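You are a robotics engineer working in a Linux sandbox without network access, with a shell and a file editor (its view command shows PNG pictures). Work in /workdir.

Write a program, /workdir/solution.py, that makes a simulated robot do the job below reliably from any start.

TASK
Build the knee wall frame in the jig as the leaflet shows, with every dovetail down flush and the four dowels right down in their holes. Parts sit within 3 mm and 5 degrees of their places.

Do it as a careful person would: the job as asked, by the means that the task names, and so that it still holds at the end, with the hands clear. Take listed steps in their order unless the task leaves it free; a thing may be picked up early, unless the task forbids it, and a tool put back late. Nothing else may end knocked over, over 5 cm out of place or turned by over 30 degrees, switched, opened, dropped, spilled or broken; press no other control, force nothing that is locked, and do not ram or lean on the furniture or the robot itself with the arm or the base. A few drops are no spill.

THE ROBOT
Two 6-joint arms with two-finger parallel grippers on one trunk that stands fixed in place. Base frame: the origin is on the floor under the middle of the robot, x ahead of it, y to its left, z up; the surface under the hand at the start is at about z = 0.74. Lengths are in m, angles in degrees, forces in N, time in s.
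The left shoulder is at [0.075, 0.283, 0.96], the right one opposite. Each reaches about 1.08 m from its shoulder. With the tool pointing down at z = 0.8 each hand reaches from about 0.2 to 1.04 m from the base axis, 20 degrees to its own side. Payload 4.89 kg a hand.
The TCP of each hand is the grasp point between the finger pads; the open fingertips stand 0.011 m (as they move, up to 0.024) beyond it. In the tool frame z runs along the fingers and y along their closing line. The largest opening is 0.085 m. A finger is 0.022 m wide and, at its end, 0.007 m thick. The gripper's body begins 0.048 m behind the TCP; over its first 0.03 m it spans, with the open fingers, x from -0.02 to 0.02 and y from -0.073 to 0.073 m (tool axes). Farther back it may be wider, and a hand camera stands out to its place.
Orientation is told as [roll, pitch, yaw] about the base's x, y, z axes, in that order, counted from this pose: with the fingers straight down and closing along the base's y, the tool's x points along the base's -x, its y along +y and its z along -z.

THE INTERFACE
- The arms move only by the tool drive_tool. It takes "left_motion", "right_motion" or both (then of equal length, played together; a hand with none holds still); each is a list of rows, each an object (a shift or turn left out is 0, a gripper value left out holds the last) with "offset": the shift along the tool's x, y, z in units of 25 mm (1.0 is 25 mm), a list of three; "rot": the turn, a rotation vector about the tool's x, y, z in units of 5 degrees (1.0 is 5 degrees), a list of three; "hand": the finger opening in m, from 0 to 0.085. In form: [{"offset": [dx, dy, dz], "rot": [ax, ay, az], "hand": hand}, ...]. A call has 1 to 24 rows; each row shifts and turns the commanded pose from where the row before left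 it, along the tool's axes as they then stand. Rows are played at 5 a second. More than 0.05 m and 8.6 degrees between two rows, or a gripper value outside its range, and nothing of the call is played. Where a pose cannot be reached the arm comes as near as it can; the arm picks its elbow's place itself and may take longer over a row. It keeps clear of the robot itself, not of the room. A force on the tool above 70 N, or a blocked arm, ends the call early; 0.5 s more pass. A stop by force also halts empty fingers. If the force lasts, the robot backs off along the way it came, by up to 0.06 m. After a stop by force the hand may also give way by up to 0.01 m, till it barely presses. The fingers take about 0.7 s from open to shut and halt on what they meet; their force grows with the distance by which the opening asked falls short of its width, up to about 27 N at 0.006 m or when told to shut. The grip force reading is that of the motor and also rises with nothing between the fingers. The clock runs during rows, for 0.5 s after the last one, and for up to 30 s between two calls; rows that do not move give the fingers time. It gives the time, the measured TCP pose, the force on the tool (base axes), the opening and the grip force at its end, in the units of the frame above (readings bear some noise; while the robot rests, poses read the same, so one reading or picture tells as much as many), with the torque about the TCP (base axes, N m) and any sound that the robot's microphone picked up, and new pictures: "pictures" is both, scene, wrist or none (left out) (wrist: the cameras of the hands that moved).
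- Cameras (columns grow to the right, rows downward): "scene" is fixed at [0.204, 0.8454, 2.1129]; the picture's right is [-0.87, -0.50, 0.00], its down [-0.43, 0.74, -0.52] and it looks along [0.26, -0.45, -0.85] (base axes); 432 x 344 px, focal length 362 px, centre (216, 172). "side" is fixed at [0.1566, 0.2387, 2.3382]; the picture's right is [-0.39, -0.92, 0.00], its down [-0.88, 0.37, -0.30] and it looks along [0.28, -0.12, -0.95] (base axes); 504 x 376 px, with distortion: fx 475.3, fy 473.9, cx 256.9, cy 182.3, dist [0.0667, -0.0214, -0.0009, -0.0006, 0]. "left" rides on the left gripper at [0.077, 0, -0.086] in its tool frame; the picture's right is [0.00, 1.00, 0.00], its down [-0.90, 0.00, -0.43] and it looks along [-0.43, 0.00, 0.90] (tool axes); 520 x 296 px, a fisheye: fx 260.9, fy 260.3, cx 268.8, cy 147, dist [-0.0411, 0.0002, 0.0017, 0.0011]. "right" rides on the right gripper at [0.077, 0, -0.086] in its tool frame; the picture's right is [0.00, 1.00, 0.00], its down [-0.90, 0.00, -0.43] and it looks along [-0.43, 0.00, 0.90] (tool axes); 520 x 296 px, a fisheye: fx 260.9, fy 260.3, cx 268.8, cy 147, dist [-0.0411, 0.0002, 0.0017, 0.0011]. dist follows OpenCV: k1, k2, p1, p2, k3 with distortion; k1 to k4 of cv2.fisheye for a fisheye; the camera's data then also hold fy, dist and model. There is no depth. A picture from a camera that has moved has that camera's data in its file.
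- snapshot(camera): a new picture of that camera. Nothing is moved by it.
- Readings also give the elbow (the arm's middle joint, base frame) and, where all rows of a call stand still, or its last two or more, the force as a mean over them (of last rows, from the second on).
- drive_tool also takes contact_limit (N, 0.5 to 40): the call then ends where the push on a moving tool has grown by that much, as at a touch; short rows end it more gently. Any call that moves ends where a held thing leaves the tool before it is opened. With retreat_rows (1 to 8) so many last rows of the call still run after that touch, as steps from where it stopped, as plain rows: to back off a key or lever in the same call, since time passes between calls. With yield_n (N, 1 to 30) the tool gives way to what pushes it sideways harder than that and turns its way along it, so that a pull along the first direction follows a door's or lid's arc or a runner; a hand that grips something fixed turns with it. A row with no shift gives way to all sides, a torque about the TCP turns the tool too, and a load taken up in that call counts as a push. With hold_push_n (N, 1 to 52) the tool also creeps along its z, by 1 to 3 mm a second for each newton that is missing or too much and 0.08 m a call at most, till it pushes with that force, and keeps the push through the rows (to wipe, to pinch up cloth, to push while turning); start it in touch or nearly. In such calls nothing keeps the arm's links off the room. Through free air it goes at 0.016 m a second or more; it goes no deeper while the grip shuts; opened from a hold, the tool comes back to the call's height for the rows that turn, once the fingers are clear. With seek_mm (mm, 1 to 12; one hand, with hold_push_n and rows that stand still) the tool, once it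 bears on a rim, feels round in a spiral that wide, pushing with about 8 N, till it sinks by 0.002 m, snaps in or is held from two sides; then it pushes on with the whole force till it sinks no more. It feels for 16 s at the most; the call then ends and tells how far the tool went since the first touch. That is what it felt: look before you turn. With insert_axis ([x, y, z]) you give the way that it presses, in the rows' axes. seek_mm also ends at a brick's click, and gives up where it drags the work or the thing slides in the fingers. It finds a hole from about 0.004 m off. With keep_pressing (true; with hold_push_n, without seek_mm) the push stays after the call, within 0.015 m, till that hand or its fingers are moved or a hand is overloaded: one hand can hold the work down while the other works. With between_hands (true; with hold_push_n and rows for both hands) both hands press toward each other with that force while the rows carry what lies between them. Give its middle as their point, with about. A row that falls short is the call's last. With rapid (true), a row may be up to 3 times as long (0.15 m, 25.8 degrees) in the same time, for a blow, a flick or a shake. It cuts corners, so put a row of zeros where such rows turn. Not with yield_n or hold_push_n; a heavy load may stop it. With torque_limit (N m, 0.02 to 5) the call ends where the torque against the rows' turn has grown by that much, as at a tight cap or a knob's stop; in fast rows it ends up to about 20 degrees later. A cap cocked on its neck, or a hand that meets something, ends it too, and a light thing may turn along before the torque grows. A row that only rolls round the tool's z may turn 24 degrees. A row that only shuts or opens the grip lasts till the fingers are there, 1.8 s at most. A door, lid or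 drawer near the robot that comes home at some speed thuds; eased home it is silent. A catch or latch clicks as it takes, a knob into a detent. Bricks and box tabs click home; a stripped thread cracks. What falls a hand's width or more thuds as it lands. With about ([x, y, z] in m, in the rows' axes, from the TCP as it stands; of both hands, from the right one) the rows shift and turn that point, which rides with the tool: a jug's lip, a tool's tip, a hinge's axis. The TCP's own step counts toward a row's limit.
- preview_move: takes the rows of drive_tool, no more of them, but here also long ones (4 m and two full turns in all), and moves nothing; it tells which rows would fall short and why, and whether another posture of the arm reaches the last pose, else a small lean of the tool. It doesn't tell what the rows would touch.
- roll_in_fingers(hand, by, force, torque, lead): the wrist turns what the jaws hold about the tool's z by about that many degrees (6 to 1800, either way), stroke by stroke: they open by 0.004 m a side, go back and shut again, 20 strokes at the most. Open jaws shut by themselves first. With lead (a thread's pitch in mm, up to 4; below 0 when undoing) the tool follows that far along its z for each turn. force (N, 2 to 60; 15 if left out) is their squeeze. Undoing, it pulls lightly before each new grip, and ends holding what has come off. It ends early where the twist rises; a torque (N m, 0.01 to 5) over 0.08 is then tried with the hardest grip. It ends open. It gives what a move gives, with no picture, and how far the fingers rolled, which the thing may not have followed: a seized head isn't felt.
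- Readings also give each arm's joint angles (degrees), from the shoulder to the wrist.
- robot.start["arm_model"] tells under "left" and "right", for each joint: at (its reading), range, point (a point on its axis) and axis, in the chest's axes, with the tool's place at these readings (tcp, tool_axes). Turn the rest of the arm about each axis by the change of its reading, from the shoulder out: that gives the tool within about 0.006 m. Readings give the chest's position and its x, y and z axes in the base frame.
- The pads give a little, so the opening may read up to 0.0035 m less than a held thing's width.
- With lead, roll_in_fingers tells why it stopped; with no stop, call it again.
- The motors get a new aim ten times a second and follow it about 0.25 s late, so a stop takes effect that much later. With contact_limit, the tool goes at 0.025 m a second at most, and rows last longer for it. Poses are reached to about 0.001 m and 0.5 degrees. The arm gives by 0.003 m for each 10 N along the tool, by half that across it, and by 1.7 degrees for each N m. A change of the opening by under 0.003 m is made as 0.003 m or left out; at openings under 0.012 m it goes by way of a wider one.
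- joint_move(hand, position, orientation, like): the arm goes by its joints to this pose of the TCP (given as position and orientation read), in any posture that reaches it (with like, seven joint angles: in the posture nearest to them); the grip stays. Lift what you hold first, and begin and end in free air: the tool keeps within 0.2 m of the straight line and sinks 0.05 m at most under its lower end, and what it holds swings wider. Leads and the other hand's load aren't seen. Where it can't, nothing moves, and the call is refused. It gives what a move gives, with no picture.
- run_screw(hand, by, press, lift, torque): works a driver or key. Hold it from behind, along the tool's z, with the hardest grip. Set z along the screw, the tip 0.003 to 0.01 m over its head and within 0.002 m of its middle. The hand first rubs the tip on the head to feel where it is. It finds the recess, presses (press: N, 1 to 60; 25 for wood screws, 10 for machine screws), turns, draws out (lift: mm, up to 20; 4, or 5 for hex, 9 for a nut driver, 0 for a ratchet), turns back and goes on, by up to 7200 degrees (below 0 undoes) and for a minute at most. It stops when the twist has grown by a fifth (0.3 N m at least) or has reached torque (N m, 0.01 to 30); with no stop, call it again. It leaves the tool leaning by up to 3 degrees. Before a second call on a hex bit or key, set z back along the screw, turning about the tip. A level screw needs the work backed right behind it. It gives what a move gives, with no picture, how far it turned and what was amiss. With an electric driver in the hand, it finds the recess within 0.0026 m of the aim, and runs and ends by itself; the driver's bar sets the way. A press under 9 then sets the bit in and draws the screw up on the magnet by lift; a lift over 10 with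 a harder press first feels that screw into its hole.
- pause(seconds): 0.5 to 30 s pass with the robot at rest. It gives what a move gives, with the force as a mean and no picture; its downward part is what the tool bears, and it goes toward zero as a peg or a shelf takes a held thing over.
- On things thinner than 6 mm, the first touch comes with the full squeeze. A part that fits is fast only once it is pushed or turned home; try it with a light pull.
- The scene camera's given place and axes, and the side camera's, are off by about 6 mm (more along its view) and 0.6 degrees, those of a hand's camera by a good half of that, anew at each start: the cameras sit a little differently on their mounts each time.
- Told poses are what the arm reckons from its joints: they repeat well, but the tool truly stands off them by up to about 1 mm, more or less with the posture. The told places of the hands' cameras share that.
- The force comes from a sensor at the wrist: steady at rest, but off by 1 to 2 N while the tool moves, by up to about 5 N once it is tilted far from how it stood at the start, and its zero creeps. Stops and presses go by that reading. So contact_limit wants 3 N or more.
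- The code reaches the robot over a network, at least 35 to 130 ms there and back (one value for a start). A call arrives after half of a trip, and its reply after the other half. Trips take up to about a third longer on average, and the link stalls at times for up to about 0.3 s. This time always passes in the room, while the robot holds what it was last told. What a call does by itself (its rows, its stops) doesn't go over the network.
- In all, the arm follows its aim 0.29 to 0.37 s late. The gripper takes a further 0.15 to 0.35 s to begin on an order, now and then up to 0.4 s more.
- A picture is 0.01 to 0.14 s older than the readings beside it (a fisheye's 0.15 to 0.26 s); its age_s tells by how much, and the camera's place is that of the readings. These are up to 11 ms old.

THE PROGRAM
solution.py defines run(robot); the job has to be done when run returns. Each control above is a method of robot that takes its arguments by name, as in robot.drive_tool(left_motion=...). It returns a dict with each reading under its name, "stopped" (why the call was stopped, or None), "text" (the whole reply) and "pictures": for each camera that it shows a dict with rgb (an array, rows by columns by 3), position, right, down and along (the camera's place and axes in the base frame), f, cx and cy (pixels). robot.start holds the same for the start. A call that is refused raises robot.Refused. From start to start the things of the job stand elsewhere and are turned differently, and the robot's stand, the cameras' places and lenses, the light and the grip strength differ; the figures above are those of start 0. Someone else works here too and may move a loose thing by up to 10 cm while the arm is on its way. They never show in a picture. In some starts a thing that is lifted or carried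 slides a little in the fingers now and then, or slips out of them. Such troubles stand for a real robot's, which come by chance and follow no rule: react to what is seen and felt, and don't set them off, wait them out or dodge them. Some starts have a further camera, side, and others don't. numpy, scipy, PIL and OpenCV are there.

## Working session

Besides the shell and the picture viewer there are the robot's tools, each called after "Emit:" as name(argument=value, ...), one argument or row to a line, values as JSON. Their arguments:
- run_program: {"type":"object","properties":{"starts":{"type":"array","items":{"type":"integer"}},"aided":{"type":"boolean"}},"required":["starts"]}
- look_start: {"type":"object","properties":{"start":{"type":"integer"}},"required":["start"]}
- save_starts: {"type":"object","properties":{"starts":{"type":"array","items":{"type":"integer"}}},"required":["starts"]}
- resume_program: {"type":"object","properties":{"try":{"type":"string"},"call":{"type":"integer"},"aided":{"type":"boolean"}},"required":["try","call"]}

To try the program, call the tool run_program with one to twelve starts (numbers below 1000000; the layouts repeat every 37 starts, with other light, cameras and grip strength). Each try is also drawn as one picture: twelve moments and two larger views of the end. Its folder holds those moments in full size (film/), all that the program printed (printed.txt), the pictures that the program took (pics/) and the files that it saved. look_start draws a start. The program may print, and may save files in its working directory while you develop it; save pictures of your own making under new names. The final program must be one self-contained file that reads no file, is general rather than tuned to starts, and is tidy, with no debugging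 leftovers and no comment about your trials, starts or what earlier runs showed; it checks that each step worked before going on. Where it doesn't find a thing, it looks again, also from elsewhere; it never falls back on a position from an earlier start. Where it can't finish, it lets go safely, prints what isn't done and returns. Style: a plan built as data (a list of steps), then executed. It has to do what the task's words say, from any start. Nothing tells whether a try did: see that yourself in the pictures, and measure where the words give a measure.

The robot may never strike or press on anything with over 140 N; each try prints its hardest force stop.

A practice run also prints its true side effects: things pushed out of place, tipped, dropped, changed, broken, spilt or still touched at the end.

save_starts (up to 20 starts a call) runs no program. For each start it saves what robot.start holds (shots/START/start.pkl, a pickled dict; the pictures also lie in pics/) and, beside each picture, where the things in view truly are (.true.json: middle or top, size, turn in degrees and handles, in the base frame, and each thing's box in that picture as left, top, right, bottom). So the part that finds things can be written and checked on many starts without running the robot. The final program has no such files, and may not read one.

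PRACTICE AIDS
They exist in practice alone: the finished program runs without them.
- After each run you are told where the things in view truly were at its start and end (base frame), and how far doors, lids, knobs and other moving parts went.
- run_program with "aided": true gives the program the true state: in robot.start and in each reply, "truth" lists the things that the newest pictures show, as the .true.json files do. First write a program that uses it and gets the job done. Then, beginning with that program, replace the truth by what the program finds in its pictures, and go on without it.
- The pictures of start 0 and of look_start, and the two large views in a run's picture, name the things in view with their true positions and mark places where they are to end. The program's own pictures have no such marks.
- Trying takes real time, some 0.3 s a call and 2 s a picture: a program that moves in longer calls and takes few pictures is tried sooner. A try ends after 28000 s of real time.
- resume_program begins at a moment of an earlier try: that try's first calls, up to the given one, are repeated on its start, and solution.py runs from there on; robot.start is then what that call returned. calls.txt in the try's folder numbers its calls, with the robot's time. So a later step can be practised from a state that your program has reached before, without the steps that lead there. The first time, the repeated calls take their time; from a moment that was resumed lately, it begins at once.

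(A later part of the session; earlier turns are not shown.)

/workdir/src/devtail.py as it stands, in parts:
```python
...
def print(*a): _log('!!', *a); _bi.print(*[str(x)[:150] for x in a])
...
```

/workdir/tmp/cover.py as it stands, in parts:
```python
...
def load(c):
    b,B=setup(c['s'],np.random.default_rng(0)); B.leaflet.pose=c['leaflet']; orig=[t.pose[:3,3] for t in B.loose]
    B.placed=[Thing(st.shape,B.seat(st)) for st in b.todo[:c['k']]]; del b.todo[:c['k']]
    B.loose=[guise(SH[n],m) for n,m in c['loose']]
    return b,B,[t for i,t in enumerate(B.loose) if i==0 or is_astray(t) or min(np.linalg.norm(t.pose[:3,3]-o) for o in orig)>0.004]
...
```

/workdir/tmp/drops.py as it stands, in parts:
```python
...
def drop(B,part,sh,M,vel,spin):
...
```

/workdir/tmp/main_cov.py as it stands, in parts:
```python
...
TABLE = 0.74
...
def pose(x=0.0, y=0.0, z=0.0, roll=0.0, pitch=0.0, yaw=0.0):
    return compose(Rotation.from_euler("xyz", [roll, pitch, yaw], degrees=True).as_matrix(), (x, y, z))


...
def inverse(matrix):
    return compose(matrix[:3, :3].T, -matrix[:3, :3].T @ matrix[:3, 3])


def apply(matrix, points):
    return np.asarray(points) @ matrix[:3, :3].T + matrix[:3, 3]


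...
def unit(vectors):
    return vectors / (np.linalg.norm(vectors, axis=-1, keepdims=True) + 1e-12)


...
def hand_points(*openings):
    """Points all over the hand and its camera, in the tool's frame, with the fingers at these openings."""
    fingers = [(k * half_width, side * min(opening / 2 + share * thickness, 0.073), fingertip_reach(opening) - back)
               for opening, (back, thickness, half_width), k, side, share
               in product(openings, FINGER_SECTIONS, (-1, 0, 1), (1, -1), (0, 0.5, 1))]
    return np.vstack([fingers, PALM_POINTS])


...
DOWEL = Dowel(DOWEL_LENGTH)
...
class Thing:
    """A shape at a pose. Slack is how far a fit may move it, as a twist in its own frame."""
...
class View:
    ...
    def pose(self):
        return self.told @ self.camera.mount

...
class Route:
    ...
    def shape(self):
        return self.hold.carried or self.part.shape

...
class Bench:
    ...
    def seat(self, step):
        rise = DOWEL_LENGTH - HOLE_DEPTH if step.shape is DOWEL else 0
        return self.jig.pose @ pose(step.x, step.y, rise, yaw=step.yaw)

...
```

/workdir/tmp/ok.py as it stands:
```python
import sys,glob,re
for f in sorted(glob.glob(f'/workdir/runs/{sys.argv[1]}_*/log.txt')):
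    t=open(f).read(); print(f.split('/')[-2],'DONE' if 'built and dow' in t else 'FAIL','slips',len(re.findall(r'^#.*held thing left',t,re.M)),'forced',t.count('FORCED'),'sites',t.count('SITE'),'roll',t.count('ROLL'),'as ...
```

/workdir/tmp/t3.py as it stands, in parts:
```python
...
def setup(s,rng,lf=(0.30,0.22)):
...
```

```bash
cd /workdir; python3 tmp/ok.py 020; grep -n -B12 -A14 '^!!.*fingers met' runs/020_start101/log.txt | cut -c1-220; echo; grep -B9 -A8 '^!!.*not seen in' runs/020_start103/log.txt | cut -c1-220; echo;  grep -B16 -A12 '^!!.*did not go' runs/020_start106/log.txt | cut -c1-220; wc -l tmp/cd?.txt; grep -hE 'FAIL|FLOOR' tmp/cd?.txt
```

```text
020_start100 DONE slips 0 forced 0 sites 0 roll 0 aside 0 slide 0 ['cpu 43']
020_start101 DONE slips 0 forced 0 sites 1 roll 0 aside 0 slide 0 ['cpu 39']
020_start102 DONE slips 0 forced 0 sites 0 roll 0 aside 0 slide 0 ['cpu 48']
020_start103 DONE slips 0 forced 0 sites 0 roll 0 aside 0 slide 0 ['cpu 44']
020_start104 DONE slips 0 forced 0 sites 1 roll 0 aside 0 slide 0 ['cpu 49']
020_start105 DONE slips 0 forced 0 sites 0 roll 0 aside 0 slide 0 ['cpu 33']
020_start106 DONE slips 1 forced 0 sites 2 roll 0 aside 0 slide 0 ['cpu 41']
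020_start107 DONE slips 0 forced 0 sites 0 roll 0 aside 0 slide 0 ['cpu 36']
020_start108 DONE slips 0 forced 0 sites 0 roll 0 aside 0 slide 0 ['cpu 55']
020_start109 DONE slips 0 forced 0 sites 1 roll 0 aside 0 slide 0 ['cpu 40']
020_start110 DONE slips 3 forced 0 sites 6 roll 1 aside 2 slide 0 ['cpu 68']
020_start111 DONE slips 0 forced 0 sites 0 roll 0 aside 0 slide 0 ['cpu 39']
222-#172 l t391 n2 [625.9 250.5 803.4] [0.2 -0.3 0.0] F[-0.8 -0.4 0.6] T[0.05 -0.13 0.01] g49.6  
223-#173 l t393 n9 [625.3 249.7 940.1] [0.2 -0.3 0.0] F[-0.4 0.0 0.3] T[-0.02 -0.07 -0.02] g49.6  
224-#174 pic left [('jamb ', [0.625, 0.25, 0.784], 0.0, 0)]
225-   fit  jamb stud moved [0.88 -0.18 0.65 -0.01 0.21 -0.12] sup [1.00 1.00] [625.6 250.0 815.7][0.0 0.2 -0.1] 
226-== nogging at (+0.000, -0.161) in the jig
227-   route noggi right cost 51 open 0.049 grip [-0.0 0.0 -12.0][180.0 0.0 180.0] grasp [864.0 -295.1 791.0][0.0 -0.0 34.5] seat [624.7 -11.8 815.0][-0.0 -0.0 90.0]
228-#175 l t398 n14 [349.7 620.5 1097.6] [-0.3 0.0 0.0] F[-0.2 -0.2 0.5] T[0.05 -0.05 0.00] g49.6  
229-#176 r t402 n17 [863.0 -293.7 930.0] [0.0 0.1 34.6] F[-0.3 0.1 0.4] T[-0.01 -0.06 0.00] g49.6  
230-#177 pic right [('dovet', [0.864, -0.294, 0.771], 34.0, 0)]
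231-   fit  nogging moved [-0.03 0.35 -0.00 0.00 0.00 -0.15] sup [1.00 0.99] [863.8 -294.9 803.0][0.0 -0.0 34.3] 
232-#178 r t406 n6 [863.6 -294.5 836.2] [0.0 0.0 34.6] F[0.1 0.0 1.1] T[0.01 0.01 0.01] g49.6  
233-#179 r t407 n11 [864.5 -294.2 822.9] [-0.3 0.1 34.5] F[-0.2 0.0 2.2] T[-0.04 0.05 0.00] g49.6 {'contact_limit': 8} stopped in row 6 (right hand): the force on the tool changed by as much as was asked; the commanded p
234:!! Setback: the fingers met something on the way to the nogging.
235-== nogging at (+0.000, -0.161) in the jig
236-   SITE [863.8 -294.9 803.0]
237-#180 r t409 n5 [864.3 -294.8 929.4] [0.0 0.0 34.6] F[-0.1 0.0 -0.5] T[0.02 -0.03 -0.02] g49.6  
238-#181 r t415 n24 [897.3 -275.7 1015.7] [0.1 -0.2 -142.5] F[-0.6 -0.1 0.1] T[0.03 -0.10 0.00] g85.3  
239-#182 r t416 n2 [898.9 -275.7 1019.2] [0.1 -0.2 -150.0] F[-0.2 -1.0 -0.4] T[0.15 -0.05 -0.01] g85.3  
240-#183 pic right 
241-#184 r t420 n8 [870.6 -254.5 1020.1] [-0.1 0.1 -100.1] F[0.7 -0.1 0.5] T[0.02 0.09 0.01] g85.3  
242-#185 pic right 
243-#186 r t423 n8 [838.1 -265.0 1020.4] [0.0 0.1 -50.0] F[-0.2 0.4 -0.2] T[-0.03 -0.03 -0.01] g85.3  
244-#187 pic right 
245-#188 r t427 n8 [824.6 -294.1 1019.8] [0.0 -0.2 0.3] F[0.1 0.5 0.4] T[-0.06 0.00 0.00] g85.3  
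246-#189 pic right [('dovet', [0.833, -0.335, 0.771], 35.0, 0)]
247-#190 r t430 n8 [837.5 -326.3 1020.0] [0.2 -0.2 50.0] F[-0.9 0.3 0.1] T[-0.03 -0.12 0.01] g85.3  
248-#191 pic right [('dovet', [0.833, -0.335, 0.771], 35.0, 0)]

   fit  Hole moved [0.30 0.55 -0.00 -0.00 0.00 -0.00] sup [0.99 0.99] [813.9 -59.9 815.0][0.0 0.0 0.0] 
#313 r t682 n5 [811.6 -59.2 891.1] [-0.1 -10.3 -0.4] F[0.1 0.0 0.4] T[0.02 0.02 -0.01] g12.0  
#314 r t683 n2 [811.2 -60.2 891.1] [0.3 -10.6 0.0] F[-0.1 -0.3 0.2] T[0.04 -0.02 0.01] g12.0  
#315 r t688 n19 [811.5 -60.0 843.4] [-0.2 -10.4 0.1] F[-0.3 -0.6 1.0] T[0.07 -0.11 0.02] g12.0 {'contact_limit': 9} stopped in row 19 (right hand): the force on the tool changed by as much as was asked; the commanded pos
#316 r t690 n2 [811.4 -60.1 843.3] [-0.2 -10.4 0.1] F[-0.6 -0.4 0.2] T[0.06 -0.09 0.02] g27.6  
#317 r t692 n9 [786.6 -59.4 980.8] [-0.2 -10.4 0.1] F[-0.3 -0.7 -0.2] T[0.10 -0.05 0.01] g27.6  
#318 r t694 n3 [773.4 -60.3 930.2] [-0.1 0.1 0.1] F[0.4 0.6 0.5] T[-0.07 0.05 0.02] g84.8  
#319 pic right [('locat', [0.814, -0.061, 0.807], -90.0, 0)]
   fit  dowel moved [-0.08 0.01 0.84 0.00 0.00 -0.00] sup [0.87 0.45] [813.9 -59.9 845.8][0.0 0.0 0.0] 
!! Setback: the dowel is not seen in its place.
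== dowel at (+0.189, -0.161) in the jig
#320 r t696 n2 [773.4 -60.4 930.1] [-0.1 0.1 0.1] F[0.4 0.7 0.2] T[-0.08 0.07 0.02] g84.8  
#321 pic right [('locat', [0.814, -0.061, 0.807], -90.0, 0)]
   fit  dowel moved [0.10 0.60 0.65 0.00 -0.00 -0.00] sup [0.97 0.66] [813.7 -59.9 845.6][0.0 0.0 0.0] 
#322 r t699 n3 [813.8 -60.7 919.5] [0.0 -0.2 0.0] F[-0.2 0.7 -0.4] T[-0.09 -0.02 0.00] g0.0  
#323 r t700 n3 [814.4 -60.2 880.0] [0.0 -0.1 -0.1] F[-0.3 0.4 0.0] T[-0.05 -0.04 0.01] g0.0  
#324 r t702 n2 [813.3 -60.4 879.2] [0.1 -0.1 -0.1] F[-0.3 0.3 0.3] T[-0.04 -0.05 0.01] g0.0  
#325 r t704 n18 [814.1 -60.1 863.4] [0.1 -0.3 -0.1] F[-1.1 0.7 1.3] T[-0.13 -0.03 -0.01] g0.0 {'contact_limit': 18} stopped in row 11 (right hand): the force on the tool changed by as much as was asked; the commanded pos

#64 l t149 n2 [631.9 467.1 791.8] [0.0 -0.1 4.4] F[-0.2 0.1 -0.2] T[0.03 -0.20 0.04] g38.0  
#65 pic left [('wall ', [0.631, 0.466, 0.772], -176.0, 0)]
   held Solid moved [-0.8 -0.1 -0.1 0.1 -0.2 -0.1] sup [0.98 0.99] [631.9 467.2 802.9][0.1 -0.2 -175.7] tool [-0.1 0.1 -11.1][-179.9 0.3 0.1]
   fit held wall plate moved [0.05 0.01 0.00 0.00 -0.00 0.00] sup [0.98 0.99] [631.8 467.2 803.0][0.0 -0.0 -175.7] tool [-0.1 0.1 -11.2][-180.0 0.1 0.1]
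#66 l t152 n5 [631.5 467.3 821.7] [-0.1 -0.1 4.4] F[-0.5 0.3 -5.8] T[-0.03 -0.08 0.00] g38.0  
#67 l t154 n5 [632.1 466.6 888.7] [-0.1 -0.1 4.4] F[-0.3 0.0 -6.0] T[0.01 -0.07 -0.01] g38.0  
#68 l t157 n14 [805.1 150.3 888.1] [-0.2 -0.2 -89.8] F[-0.8 0.2 -5.5] T[-0.03 -0.13 0.01] g38.0  
#69 pic left [('wall ', [0.805, 0.15, 0.868], 90.0, 0)]
   held Solid moved [-0.2 -1.0 -0.2 -0.0 -0.1 -0.1] sup [0.97 0.99] [806.5 150.1 899.5][0.3 -0.2 89.7] tool [-0.3 1.1 -10.9][-179.9 0.4 0.1]
#70 l t160 n4 [806.9 150.3 837.4] [0.2 0.1 -89.8] F[-0.1 0.2 -5.1] T[-0.03 -0.02 0.01] g38.0  
#71 l t162 n14 [807.2 150.3 815.7] [0.2 0.0 -89.9] F[-2.1 0.1 -2.8] T[-0.02 -0.06 0.03] g38.0 {'contact_limit': 11} stopped in row 11 (left hand): the force on the tool changed by as much as was asked; the commanded pose
#72 pic left [('wall ', [0.807, 0.15, 0.795], 90.0, 0)]
   held Timber moved [-0.1 -0.7 0.6 0.0 0.3 -0.1] sup [0.97 0.99] [808.1 149.9 827.1][-0.1 -0.1 90.0] tool [-0.4 0.9 -11.4][-179.9 0.1 0.2]
#73 l t165 n7 [807.0 150.2 814.7] [0.3 0.0 -89.7] F[-1.6 0.0 -5.4] T[0.03 -0.03 0.12] g38.0 {'contact_limit': 11} stopped in row 4 (left hand): the force on the tool changed by as much as was asked; the commanded pose no
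#74 pic left [('wall ', [0.806, 0.15, 0.795], 90.0, 1)]
   held Timber moved [0.5 -0.7 -0.5 -0.1 0.5 -0.1] sup [0.96 0.99] [807.5 150.5 826.3][-0.2 0.5 90.0] tool [0.1 0.8 -10.9][180.0 -0.4 0.2]
!! Setback: the wall plate did not go right down.
#75 l t167 n2 [806.7 150.4 815.4] [0.2 -0.1 -89.9] F[-0.6 0.3 -5.4] T[-0.02 -0.09 0.02] g38.0  
== wall plate at (+0.181, +0.000) in the jig
#76 l t169 n5 [806.9 150.7 845.5] [-0.1 -0.4 -89.9] F[-0.9 0.0 -5.8] T[0.01 -0.14 -0.01] g38.0  
#77 l t170 n4 [807.0 150.2 891.8] [0.2 -0.1 -89.9] F[-0.5 0.4 -5.9] T[-0.04 -0.08 -0.01] g38.0  
#78 l t172 n2 [806.6 151.0 889.2] [0.3 0.6 -89.9] F[-0.2 0.4 -5.2] T[-0.05 -0.04 0.00] g38.0  
#79 pic left [('wall ', [0.806, 0.151, 0.869], 90.0, 0)]
   held Solid moved [-0.3 -0.5 0.2 -0.0 0.1 -0.1] sup [0.98 0.99] [807.1 150.7 900.4][-0.3 -0.1 90.0] tool [-0.2 0.6 -11.1][-180.0 -0.5 0.1]
#80 l t174 n4 [806.2 152.5 837.5] [0.0 1.0 -89.9] F[-0.4 0.1 -5.2] T[0.00 -0.08 0.02] g38.0  
#81 l t175 n2 [806.1 151.3 838.0] [-0.4 0.6 -89.9] F[-0.3 0.4 -5.1] T[-0.04 -0.06 0.03] g38.0  
#82 l t176 n2 [806.7 151.4 837.5] [0.3 0.5 -90.4] F[-0.7 0.4 -5.0] T[-0.05 -0.12 0.02] g38.0  
#83 l t179 n14 [807.1 151.5 814.7] [-0.2 1.0 -89.9] F[-1.1 0.3 -6.0] T[0.04 0.02 -0.13] g38.0 {'contact_limit': 11} stopped in row 12 (left hand): the force on the tool changed by as much as was asked; the commanded pose
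#84 pic left [('wall ', [0.807, 0.152, 0.795], 90.0, 0)]
  152 tmp/cd0.txt
   74 tmp/cd1.txt
  226 total
24 s0 k12 dowel/lying -467 -81 -803 0 0 -15 | FLOOR | 0s
29 s0 k14 dowel/lying 76 192 -51 0 0 173 | FAIL dowel/lying 76 192 -51 0 0 173 | 14s
58 s2 k13 dowel/lying 111 -139 -51 0 0 4 | FAIL dowel/lying 111 -139 -51 0 0 4 | 6s
62 s2 k15 dowel/lying 322 -104 -51 0 -23 -174 | FAIL dowel/lying 322 -104 -51 0 -23 -174 | 106s
88 s4 k12 dowel/lying -78 -174 -51 0 0 -0 | FAIL dowel/lying -78 -174 -51 0 0 -0 | 21s
89 s4 k12 dowel/lying 316 -220 -51 0 -24 145 | FAIL dowel/lying 316 -220 -51 0 -24 145 | 207s
92 s4 k14 dowel/lying 280 107 -63 0 0 88 | FAIL dowel/lying 280 107 -63 0 0 88 | 17s
121 s6 k12 dowel/lying 319 -190 -51 0 -25 -167 | FAIL dowel/lying 319 -190 -51 0 -25 -167 | 100s
127 s6 k15 dowel/lying -391 423 -803 0 0 106 | FLOOR | 0s
155 s8 k13 dowel/lying 86 -179 -51 0 0 -177 | FAIL dowel/lying 86 -179 -51 0 0 -177 | 13s
216 s12 k12 dowel/lying -78 -174 -51 0 0 -1 | FAIL dowel/lying -78 -174 -51 0 0 -1 | 20s
253 s14 k14 dowel/lying 319 -54 -50 0 -25 -166 | FAIL dowel/lying 319 -54 -50 0 -25 -166 | 87s
284 s16 k14 dowel/lying 291 109 -63 0 0 90 | FAIL dowel/lying 291 109 -63 0 0 90 | 7s
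315 s18 k13 dowel/lying 241 -195 -63 0 0 85 | FAIL dowel/lying 241 -195 -63 0 0 85 | 11s
316 s18 k14 dowel/lying 89 190 -51 0 0 170 | FAIL dowel/lying 89 190 -51 0 0 170 | 4s
318 s18 k15 dowel/lying -391 162 -803 0 0 0 | FLOOR | 0s
351 s20 k15 dowel/lying -434 79 -803 0 0 -154 | FLOOR | 0s
411 s24 k13 dowel/lying 107 -142 -51 0 0 -179 | FAIL dowel/lying 107 -142 -51 0 0 -179 | 15s
412 s24 k14 dowel/lying 74 174 -51 0 0 177 | FAIL dowel/lying 74 174 -51 0 0 177 | 17s
440 s26 k12 dowel/lying -217 -111 -37 0 -27 -91 | FAIL dowel/lying -217 -111 -37 0 -27 -91 | 8s
476 s28 k14 dowel/lying 77 187 -51 0 0 176 | FAIL dowel/lying 77 187 -51 0 0 176 | 25s
505 s30 k12 dowel/lying -84 -193 -51 0 0 -6 | FAIL dowel/lying -84 -193 -51 0 0 -6 | 15s
537 s32 k12 dowel/lying -78 -187 -51 0 0 7 | FAIL dowel/lying -78 -187 -51 0 0 7 | 25s
568 s34 k12 dowel/lying -417 -58 -803 -0 0 -80 | FLOOR | 0s
600 s36 k12 dowel/lying -502 50 -803 0 -0 -25 | FLOOR | 0s
607 s36 k15 dowel/lying 288 234 -63 0 0 -87 | FAIL dowel/lying 288 234 -63 0 0 -87 | 4s
27 s1 k13 dowel/lying 234 -161 -41 0 -62 -177 | FAIL dowel/lying 234 -161 -41 0 -62 -177 | 96s
28 s1 k14 dowel/lying 83 186 -51 0 0 177 | FAIL dowel/lying 83 186 -51 0 0 177 | 8s
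90 s5 k13 dowel/lying 77 -154 -51 0 0 175 | FAIL dowel/lying 77 -154 -51 0 0 175 | 17s
91 s5 k13 dowel/lying 108 -178 -51 0 0 -0 | FAIL dowel/lying 108 -178 -51 0 0 -0 | 5s
157 s9 k14 dowel/lying 85 181 -51 0 0 179 | FAIL dowel/lying 85 181 -51 0 0 179 | 11s
188 s11 k14 dowel/lying 290 232 -63 0 0 -73 | FAIL dowel/lying 290 232 -63 0 0 -73 | 4s
248 s15 k12 dowel/lying -500 -161 -803 0 0 -0 | FLOOR | 0s
253 s15 k14 dowel/lying 260 -4 -60 0 -5 -94 | FAIL dowel/lying 260 -4 -60 0 -5 -94 | 4s
283 s17 k13 dowel/lying 234 -148 -41 0 -60 168 | FAIL dowel/lying 234 -148 -41 0 -60 168 | 85s
285 s17 k14 dowel/lying 294 155 -63 0 0 -82 | FAIL dowel/lying 294 155 -63 0 0 -82 | 4s
287 s17 k15 dowel/lying -382 160 -803 0 0 0 | FLOOR | 0s
```

View /workdir/runs/020_start106/film.png

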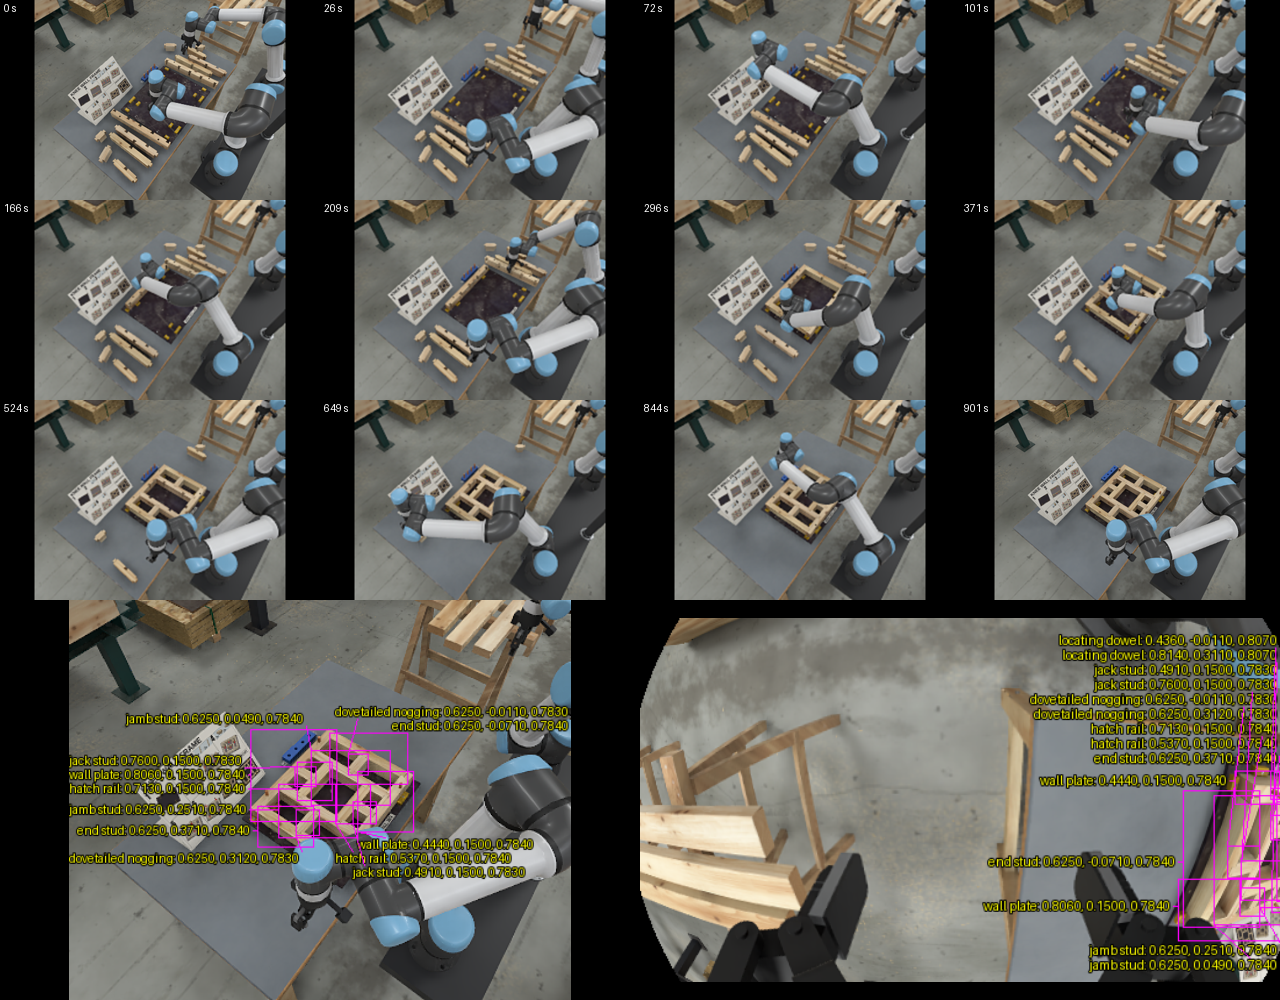

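```bash
cd /workdir; grep -A30 '^!!.*did not go' runs/020_start106/log.txt | tail -19 | cut -c1-200; grep -E 'calib' runs/020_start106/log.txt; grep -E '^#.*pic.*locat' runs/020_start106/log.txt | tail -22| cut -c1-150; for f in runs/01[79]_*/log.txt runs/020_*/log.txt; do awk -v f=$f '/^== wall/{on=1} /^== end/{on=0} on&&/contact_limit.: 11/{n++} END{printf "%s:%d ", substr(f,15,3), n}' $f; done
```

```text
#84 pic left [('wall ', [0.807, 0.152, 0.795], 90.0, 0)]
   held Timber moved [0.4 -0.8 -0.2 -0.1 -0.1 -0.1] sup [0.98 0.99] [808.0 151.4 826.2][0.1 -0.6 89.9] tool [0.2 0.9 -11.0][180.0 -0.3 0.2]
#85 l t182 n7 [807.0 150.6 803.9] [-0.1 0.6 -89.9] F[-0.4 -2.3 2.6] T[-0.25 0.01 0.03] g38.0 {'contact_limit': 11} 
#86 pic left [('wall ', [0.806, 0.151, 0.784], 90.0, 0)]
   held Timber moved [-0.0 -0.5 0.2 -0.1 -0.0 -0.1] sup [0.98 0.99] [807.7 150.6 815.1][0.1 -0.3 90.0] tool [0.1 0.7 -11.2][180.0 -0.3 0.1]
#87 l t186 n2 [807.0 150.6 803.9] [-0.1 0.6 -89.9] F[-0.2 0.3 -0.2] T[-0.05 -0.06 0.03] g48.8  
#88 l t188 n9 [806.2 150.6 939.9] [-0.1 0.6 -89.9] F[-0.2 0.1 -1.0] T[0.00 -0.06 0.03] g48.8  
#89 pic left [('wall ', [0.806, 0.151, 0.784], 90.0, 0)]
   fit  wall plate moved [0.59 -0.75 2.90 -0.08 -0.33 -0.13] sup [1.00 0.92] [807.3 151.9 817.9][-0.1 -0.3 89.9] 
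== wall plate at (-0.181, +0.000) in the jig
   route wall  right cost 23 open 0.049 grip [-0.0 0.0 -12.0][180.0 0.0 180.0] grasp [617.5 -170.1 791.0][-0.0 -0.0 3.4] seat [444.6 149.8 815.0][0.0 0.0 -89.9]
#90 l t194 n18 [348.1 618.2 1098.9] [0.0 -0.1 0.1] F[-0.4 -0.1 -0.2] T[0.05 -0.05 0.00] g48.8  
#91 r t198 n15 [617.2 -169.9 931.3] [-0.2 0.3 3.3] F[-0.2 -0.2 0.7] T[0.02 -0.03 0.00] g49.3  
#92 pic right [('wall ', [0.617, -0.17, 0.772], 3.0, 0)]
   fit  wall plate moved [0.35 0.28 0.00 -0.00 -0.00 0.05] sup [1.00 1.00] [617.8 -169.8 803.0][-0.0 -0.0 3.4] 
#93 r t200 n6 [617.8 -169.7 835.1] [0.1 -0.1 3.3] F[0.0 0.2 0.3] T[-0.04 0.00 0.01] g49.3  
#94 r t202 n2 [617.8 -169.9 836.3] [0.1 -0.1 3.3] F[-0.3 -0.1 0.4] T[0.00 -0.02 0.01] g49.3  
#95 r t204 n11 [617.9 -169.7 791.1] [0.1 0.0 3.8] F[-0.1 0.2 0.6] T[-0.04 -0.02 0.02] g49.3 {'contact_limit': 8} 
#96 r t206 n2 [618.0 -170.0 791.3] [0.1 0.0 3.7] F[-0.1 0.6 0.6] T[0.00 0.02 -0.03] g38.0  
   calib [625.8 150.1 815.0][0.0 -0.0 0.1] [0.94 0.95] ['[0.16 -1.05 -2.32 -0.06 0.20 0.24]', '[4.31 0.50 4.83 0.10 -0.28 0.47]']
   calib [625.6 150.0 815.0][0.0 -0.0 0.1] [0.91 0.88] ['[0.53 -0.72 0.42 0.05 0.18 0.21]', '[3.41 1.10 6.10 0.26 -0.16 0.48]']
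#351 pic right [('locat', [0.895, -0.003, 0.777], -90.0, 0), ('locat', [0.895, -0.048, 0.777], -90.0, 0)]
#359 pic right [('locat', [0.437, -0.142, 0.888], -90.0, 0)]
#366 pic right [('locat', [0.436, -0.011, 0.807], -90.0, 0)]
#369 pic left [('locat', [0.895, 0.087, 0.777], -90.0, 0), ('locat', [0.895, 0.042, 0.777], -90.0, 0), ('locat', [0.895, -0.003, 0.777], -90.0, 0)]
#377 pic left [('locat', [0.874, -0.012, 0.888], -90.0, 1), ('locat', [0.895, -0.003, 0.777], -90.0, 0)]
#383 pic left [('locat', [0.814, -0.011, 0.807], -90.0, 0)]
#390 pic left [('locat', [0.895, 0.087, 0.777], -90.0, 0)]
#398 pic left [('locat', [0.873, 0.31, 0.886], -90.0, 0)]
#404 pic left [('locat', [0.814, 0.311, 0.807], -90.0, 0)]
#406 pic left [('locat', [0.814, -0.011, 0.807], -90.0, 0), ('locat', [0.895, -0.003, 0.777], -90.0, 0)]
#414 pic left [('locat', [0.436, 0.44, 0.889], -68.0, 0)]
#420 pic left [('locat', [0.435, 0.311, 0.807], -67.0, 0)]
22/:3 28/:2 3/l:2 31/:5 32/:2 35/:2 0/l:2 10/:2 11/:2 25/:1 28/:2 31/:2 6/l:3 7/l:2 8/l:2 100:2 101:2 102:2 103:2 104:2 105:2 106:5 107:2 108:2 109:2 110:2 111:2 
```

```bash
cd /workdir; cat > tmp/pol.py <<'E'
src=open('/workdir/tmp/drops.py').read().split('seed=int')[0]; exec(src)
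rng=np.random.default_rng(0); b,B=setup(3,rng,(0.30,0.22)); B.placed=[Thing(st.shape,B.seat(st)) for st in b.todo[:12]]; B.loose=B.loose[:4]; J=B.jig.pose
def trial(a,e,v,n=60):
    c=Counter(); a,e=np.array(a,float),np.array(e,float)
    for _ in range(n):
        p=a+rng.random()*(e-a); R_,_r=drop(B,B.loose[0],DOWEL,J@pose(p[0],p[1],p[2]+0.065),unit(e-a)*v,rng.normal(size=3)*(0.5,1.0,0.2))
        x,y,z=apply(inverse(J)@R_,(0,0,-0.0325)); up=abs(R_[2,2])>0.99
        c['floor' if z<-0.3 else 'stand' if up else 'top' if z>0 else 'cell' if abs(x)<0.162 and abs(y)<0.21 else 'out']+=1
    print(a,e,v,dict(c),flush=True)
for h in (0.04,0.01,-0.04):
  for v in (0.15,0.07): trial((0.1,-0.29,h),(-0.189,-0.29,h),v)
trial((0.25,-0.161,0.04),(0.189,-0.161,0.009),0.1); trial((0.25,-0.161,0.009),(0.189,-0.161,0.009),0.1); trial((0.25,-0.161,0.009),(0.189,-0.161,0.009),0.04)
trial((-0.189,-0.29,0.04),(-0.189,-0.161,0.009),0.1); trial((-0.189,-0.29,0.009),(-0.189,-0.161,0.009),0.1); trial((-0.189,-0.29,0.009),(-0.189,-0.161,0.009),0.04)
E
timeout 570 python3 tmp/pol.py; wc -l tmp/cd1.txt
```

```text
81 tmp/cd1.txtTraceback (most recent call last):
  File "/workdir/tmp/pol.py", line 11, in <module>
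    for v in (0.15,0.07): trial((0.1,-0.29,h),(-0.189,-0.29,h),v)
                          ~~~~~^^^^^^^^^^^^^^^^^^^^^^^^^^^^^^^^^^
  File "/workdir/tmp/pol.py", line 6, in trial
    p=a+rng.random()*(e-a); R_,_r=drop(B,B.loose[0],DOWEL,J@pose(p[0],p[1],p[2]+0.065),unit(e-a)*v,rng.normal(size=3)*(0.5,1.0,0.2))
                                  ~~~~^^^^^^^^^^^^^^^^^^^^^^^^^^^^^^^^^^^^^^^^^^^^^^^^^^^^^^^^^^^^^^^^^^^^^^^^^^^^^^^^^^^^^^^^^^^^^^
  File "<string>", line 15, in drop
  File "<string>", line 6, in gb
TypeError: 'float' object is not callable
```

```bash
cd /workdir; sed -i 's/  for v in (0.15,0.07): trial((0.1,-0.29,h),(-0.189,-0.29,h),v)/  for vv in (0.15,0.07): trial((0.1,-0.29,h),(-0.189,-0.29,h),vv)/' tmp/pol.py; timeout 570 python3 tmp/pol.py; wc -l tmp/cd1.txt
```

```text
[ 0.1  -0.29  0.04] [-0.189 -0.29   0.04 ] 0.15 {'floor': 6, 'out': 51, 'stand': 3}
[ 0.1  -0.29  0.04] [-0.189 -0.29   0.04 ] 0.07 {'out': 52, 'stand': 4, 'floor': 4}
[ 0.1  -0.29  0.01] [-0.189 -0.29   0.01 ] 0.15 {'out': 49, 'stand': 5, 'floor': 6}
[ 0.1  -0.29  0.01] [-0.189 -0.29   0.01 ] 0.07 {'stand': 18, 'out': 42}
[ 0.1  -0.29 -0.04] [-0.189 -0.29  -0.04 ] 0.15 {'out': 46, 'stand': 11, 'floor': 3}
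[ 0.1  -0.29 -0.04] [-0.189 -0.29  -0.04 ] 0.07 {'out': 44, 'stand': 12, 'floor': 4}
[ 0.25  -0.161  0.04 ] [ 0.189 -0.161  0.009] 0.1 {'cell': 10, 'top': 7, 'out': 38, 'stand': 5}
[ 0.25  -0.161  0.009] [ 0.189 -0.161  0.009] 0.1 {'out': 40, 'cell': 14, 'stand': 5, 'top': 1}
[ 0.25  -0.161  0.009] [ 0.189 -0.161  0.009] 0.04 {'out': 50, 'cell': 2, 'stand': 8}
[-0.189 -0.29   0.04 ] [-0.189 -0.161  0.009] 0.1 {'top': 10, 'out': 19, 'cell': 6, 'floor': 17, 'stand': 8}
[-0.189 -0.29   0.009] [-0.189 -0.161  0.009] 0.1 {'floor': 16, 'out': 23, 'cell': 7, 'stand': 10, 'top': 4}
[-0.189 -0.29   0.009] [-0.189 -0.161  0.009] 0.04 {'floor': 9, 'stand': 22, 'out': 18, 'cell': 6, 'top': 5}
99 tmp/cd1.txt
```

```bash
cd /workdir; export OMP_NUM_THREADS=1 OPENBLAS_NUM_THREADS=1; pkill -f "cover.py 1 dowel"; nohup nice python3 tmp/cover.py 0 timber > tmp/ct0.txt 2>&1 &
cd /workdir; cat > tmp/cx.py <<'E'
import sys; AA=sys.argv[1:]; sys.argv[1:]=['none']; exec(open('/workdir/tmp/cw.py').read())
for a in AA:
    f,i=a.split(':'); c=pickle.load(open(f'/workdir/tmp/drops_{f}.pkl','rb'))[int(i)]; b,B,hot=load(c); part=hot[0]
    takes=list(islice(B.takes(part,part.shape.holds),400)); flatp=pose(z=TABLE+part.shape.height)
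    print(a,len(takes),[(t.arm.name[0],round(t.hold.cost),round(1e3*(apply(flatp@inverse(t.hold.grip),hand_points(t.hold.span))[:,2].min()-TABLE),1)) for t in takes[:40]])
E
OMP_NUM_THREADS=1 timeout 500 python3 tmp/cx.py 0:62 0:89 0:121 1:27 1:283 2>&1 | sed 's/np.float64//g'; cat tmp/cd?.txt | awk '{x=$5<0?-$5:$5; y=$6<0?-$6:$6; if(x<162&&y<205&&$7<-40&&$7>-60) print}' | cut -c1-90
```

```text
0:62 269 [('r', 15, (-9.0)), ('r', 25, (-9.0)), ('r', 35, (-12.6)), ('r', 37, (-3.8)), ('r', 40, (-9.0)), ('r', 44, (-5.3)), ('r', 40, (-9.0)), ('r', 45, (-12.6)), ('r', 45, (-9.0)), ('r', 47, (-7.7)), ('r', 48, (-0.5)), ('r', 48, (-9.6)), ('r', 48, (-9.6)), ('r', 52, (-3.8)), ('r', 55, (-1.4)), ('r', 52, (-13.1)), ('r', 55, (-9.0)), ('l', 52, (-6.0)), ('r', 56, (1.5)), ('r', 52, (-3.8)), ('r', 57, (-7.7)), ('r', 57, (-7.7)), ('r', 54, (-9.1)), ('r', 58, (-4.6)), ('r', 60, (-5.3)), ('r', 63, (1.4)), ('r', 60, (-5.3)), ('r', 65, (-1.4)), ('r', 62, (-9.7)), ('r', 65, (-1.4)), ('r', 65, (-12.6)), ('r', 65, (1.5)), ('r', 66, (-2.7)), ('r', 64, (-9.1)), ('r', 67, (-3.8)), ('r', 68, (-4.6)), ('r', 68, (-4.6)), ('r', 66, (-5.4)), ('r', 67, (-6.0)), ('r', 69, (-5.3))]
0:89 400 [('r', 15, (-9.0)), ('r', 15, (-9.0)), ('r', 22, (-9.6)), ('r', 25, (-9.0)), ('l', 22, (-9.6)), ('r', 28, (-11.1)), ('r', 27, (-3.8)), ('r', 25, (-9.0)), ('r', 28, (-11.1)), ('r', 27, (-3.8)), ('r', 30, (-9.0)), ('l', 30, (-9.0)), ('r', 32, (-3.1)), ('r', 32, (-3.1)), ('r', 32, (-7.5)), ('r', 35, (-12.6)), ('r', 32, (-3.1)), ('r', 32, (-3.1)), ('r', 35, (-12.6)), ('r', 32, (-7.5)), ('r', 34, (-5.3)), ('r', 37, (-3.8)), ('l', 34, (-5.3)), ('r', 38, (-0.5)), ('r', 40, (-9.0)), ('r', 40, (-5.7)), ('r', 37, (-3.8)), ('r', 38, (-0.5)), ('r', 40, (-5.7)), ('r', 42, (-7.5)), ('r', 40, (-9.0)), ('r', 43, (-1.7)), ('r', 43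, (-1.7)), ('r', 42, (-6.0)), ('r', 44, (-5.3)), ('l', 42, (-6.0)), ('r', 44, (-1.7)), ('l', 44, (-5.3)), ('r', 45, (-9.0)), ('r', 42, (-7.5))]
0:121 129 [('r', 44, (-5.3)), ('r', 48, (-9.6)), ('r', 55, (-1.4)), ('r', 54, (1.4)), ('r', 55, (-1.4)), ('r', 63, (1.4)), ('r', 60, (-5.3)), ('r', 65, (-1.4)), ('r', 63, (1.4)), ('r', 65, (-1.4)), ('r', 69, (-5.3)), ('r', 70, (-1.4)), ('r', 69, (-5.3)), ('r', 73, (1.4)), ('r', 74, (-5.1)), ('r', 69, (-5.3)), ('r', 70, (-1.4)), ('r', 75, (-7.7)), ('r', 70, (-1.4)), ('r', 75, (-7.7)), ('r', 73, (1.4)), ('r', 78, (-31.7)), ('r', 74, (-5.3)), ('r', 78, (-9.6)), ('r', 78, (1.4)), ('r', 80, (-1.4)), ('r', 78, (-1.8)), ('r', 80, (-1.4)), ('r', 78, (-9.6)), ('r', 78, (-9.6)), ('r', 78, (1.4)), ('r', 83, (-5.1)), ('r', 78, (1.4)), ('r', 83, (-5.1)), ('r', 80, (-1.4)), ('r', 80, (-5.3)), ('r', 80, (-1.4)), ('r', 80, (-1.4)), ('r', 85, (-1.4)), ('r', 86, (-28.3))]
1:27 171 [('r', 42, (-9.6)), ('r', 42, (-9.6)), ('r', 49, (-39.0)), ('l', 49, (-39.0)), ('r', 52, (-36.0)), ('r', 52, (-36.0)), ('l', 52, (-36.0)), ('l', 52, (-36.0)), ('r', 49, (-9.0)), ('l', 49, (-9.0)), ('r', 52, (-6.0)), ('r', 52, (-6.0)), ('l', 52, (-6.0)), ('l', 52, (-6.0)), ('r', 61, (-36.0)), ('r', 61, (-28.3)), ('l', 61, (-36.0)), ('l', 61, (-28.3)), ('r', 63, (-31.7)), ('l', 63, (-31.7)), ('r', 61, (-6.0)), ('r', 61, (1.7)), ('l', 61, (-6.0)), ('l', 61, (1.7)), ('r', 63, (-1.8)), ('l', 63, (-1.8)), ('r', 71, (-28.3)), ('l', 71, (-28.3)), ('r', 72, (-31.7)), ('r', 72, (-9.6)), ('l', 72, (-31.7)), ('r', 71, (1.7)), ('r', 75, (-7.7)), ('l', 71, (1.7)), ('r', 72, (-1.8)), ('l', 75, (-7.7)), ('r', 72, (-9.6)), ('l', 72, (-1.8)), ('r', 79, (-39.0)), ('r', 75, (-5.4))]
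1:283 97 [('l', 52, (-36.0)), ('r', 52, (-36.0)), ('r', 52, (-6.0)), ('l', 63, (-31.7)), ('r', 63, (-31.7)), ('r', 63, (-1.8)), ('l', 69, (-46.5)), ('l', 71, (-28.3)), ('r', 70, (-1.4)), ('r', 71, (-28.3)), ('l', 72, (-43.7)), ('l', 72, (-31.7)), ('r', 72, (-31.7)), ('l', 69, (-12.6)), ('r', 71, (1.7)), ('l', 72, (-9.7)), ('r', 72, (-1.8)), ('l', 79, (-39.0)), ('r', 79, (-39.0)), ('l', 80, (-28.3)), ('r', 80, (-28.3)), ('l', 81, (-43.7)), ('l', 81, (-36.5)), ('l', 82, (-36.0)), ('r', 82, (-36.0)), ('l', 83, (-39.7)), ('r', 79, (-9.0)), ('r', 80, (1.7)), ('l', 81, (-9.7)), ('r', 86, (-28.3)), ('l', 81, (-2.5)), ('r', 82, (-6.0)), ('l', 83, (-5.8)), ('l', 88, (-31.7)), ('r', 86, (1.7)), ('l', 91, (-36.5)), ('l', 88, (-1.8)), ('l', 91, (-36.0)), ('r', 91, (-36.0)), ('l', 92, (-39.7))]
29 s0 k14 dowel/lying 76 192 -51 0 0 173 | FAIL dowel/lying 76 192 -51 0 0 173 | 14s
58 s2 k13 dowel/lying 111 -139 -51 0 0 4 | FAIL dowel/lying 111 -139 -51 0 0 4 | 6s
88 s4 k12 dowel/lying -78 -174 -51 0 0 -0 | FAIL dowel/lying -78 -174 -51 0 0 -0 | 21s
155 s8 k13 dowel/lying 86 -179 -51 0 0 -177 | FAIL dowel/lying 86 -179 -51 0 0 -177 | 13s
216 s12 k12 dowel/lying -78 -174 -51 0 0 -1 | FAIL dowel/lying -78 -174 -51 0 0 -1 | 20s
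316 s18 k14 dowel/lying 89 190 -51 0 0 170 | FAIL dowel/lying 89 190 -51 0 0 170 | 4s
411 s24 k13 dowel/lying 107 -142 -51 0 0 -179 | FAIL dowel/lying 107 -142 -51 0 0 -179 | 1
412 s24 k14 dowel/lying 74 174 -51 0 0 177 | FAIL dowel/lying 74 174 -51 0 0 177 | 17s
476 s28 k14 dowel/lying 77 187 -51 0 0 176 | FAIL dowel/lying 77 187 -51 0 0 176 | 25s
505 s30 k12 dowel/lying -84 -193 -51 0 0 -6 | FAIL dowel/lying -84 -193 -51 0 0 -6 | 15s
537 s32 k12 dowel/lying -78 -187 -51 0 0 7 | FAIL dowel/lying -78 -187 -51 0 0 7 | 25s
28 s1 k14 dowel/lying 83 186 -51 0 0 177 | FAIL dowel/lying 83 186 -51 0 0 177 | 8s
90 s5 k13 dowel/lying 77 -154 -51 0 0 175 | FAIL dowel/lying 77 -154 -51 0 0 175 | 17s
91 s5 k13 dowel/lying 108 -178 -51 0 0 -0 | FAIL dowel/lying 108 -178 -51 0 0 -0 | 5s
157 s9 k14 dowel/lying 85 181 -51 0 0 179 | FAIL dowel/lying 85 181 -51 0 0 179 | 11s
186 s11 k13 dowel/lying 83 -155 -51 0 0 66 | move_ | 2s
```

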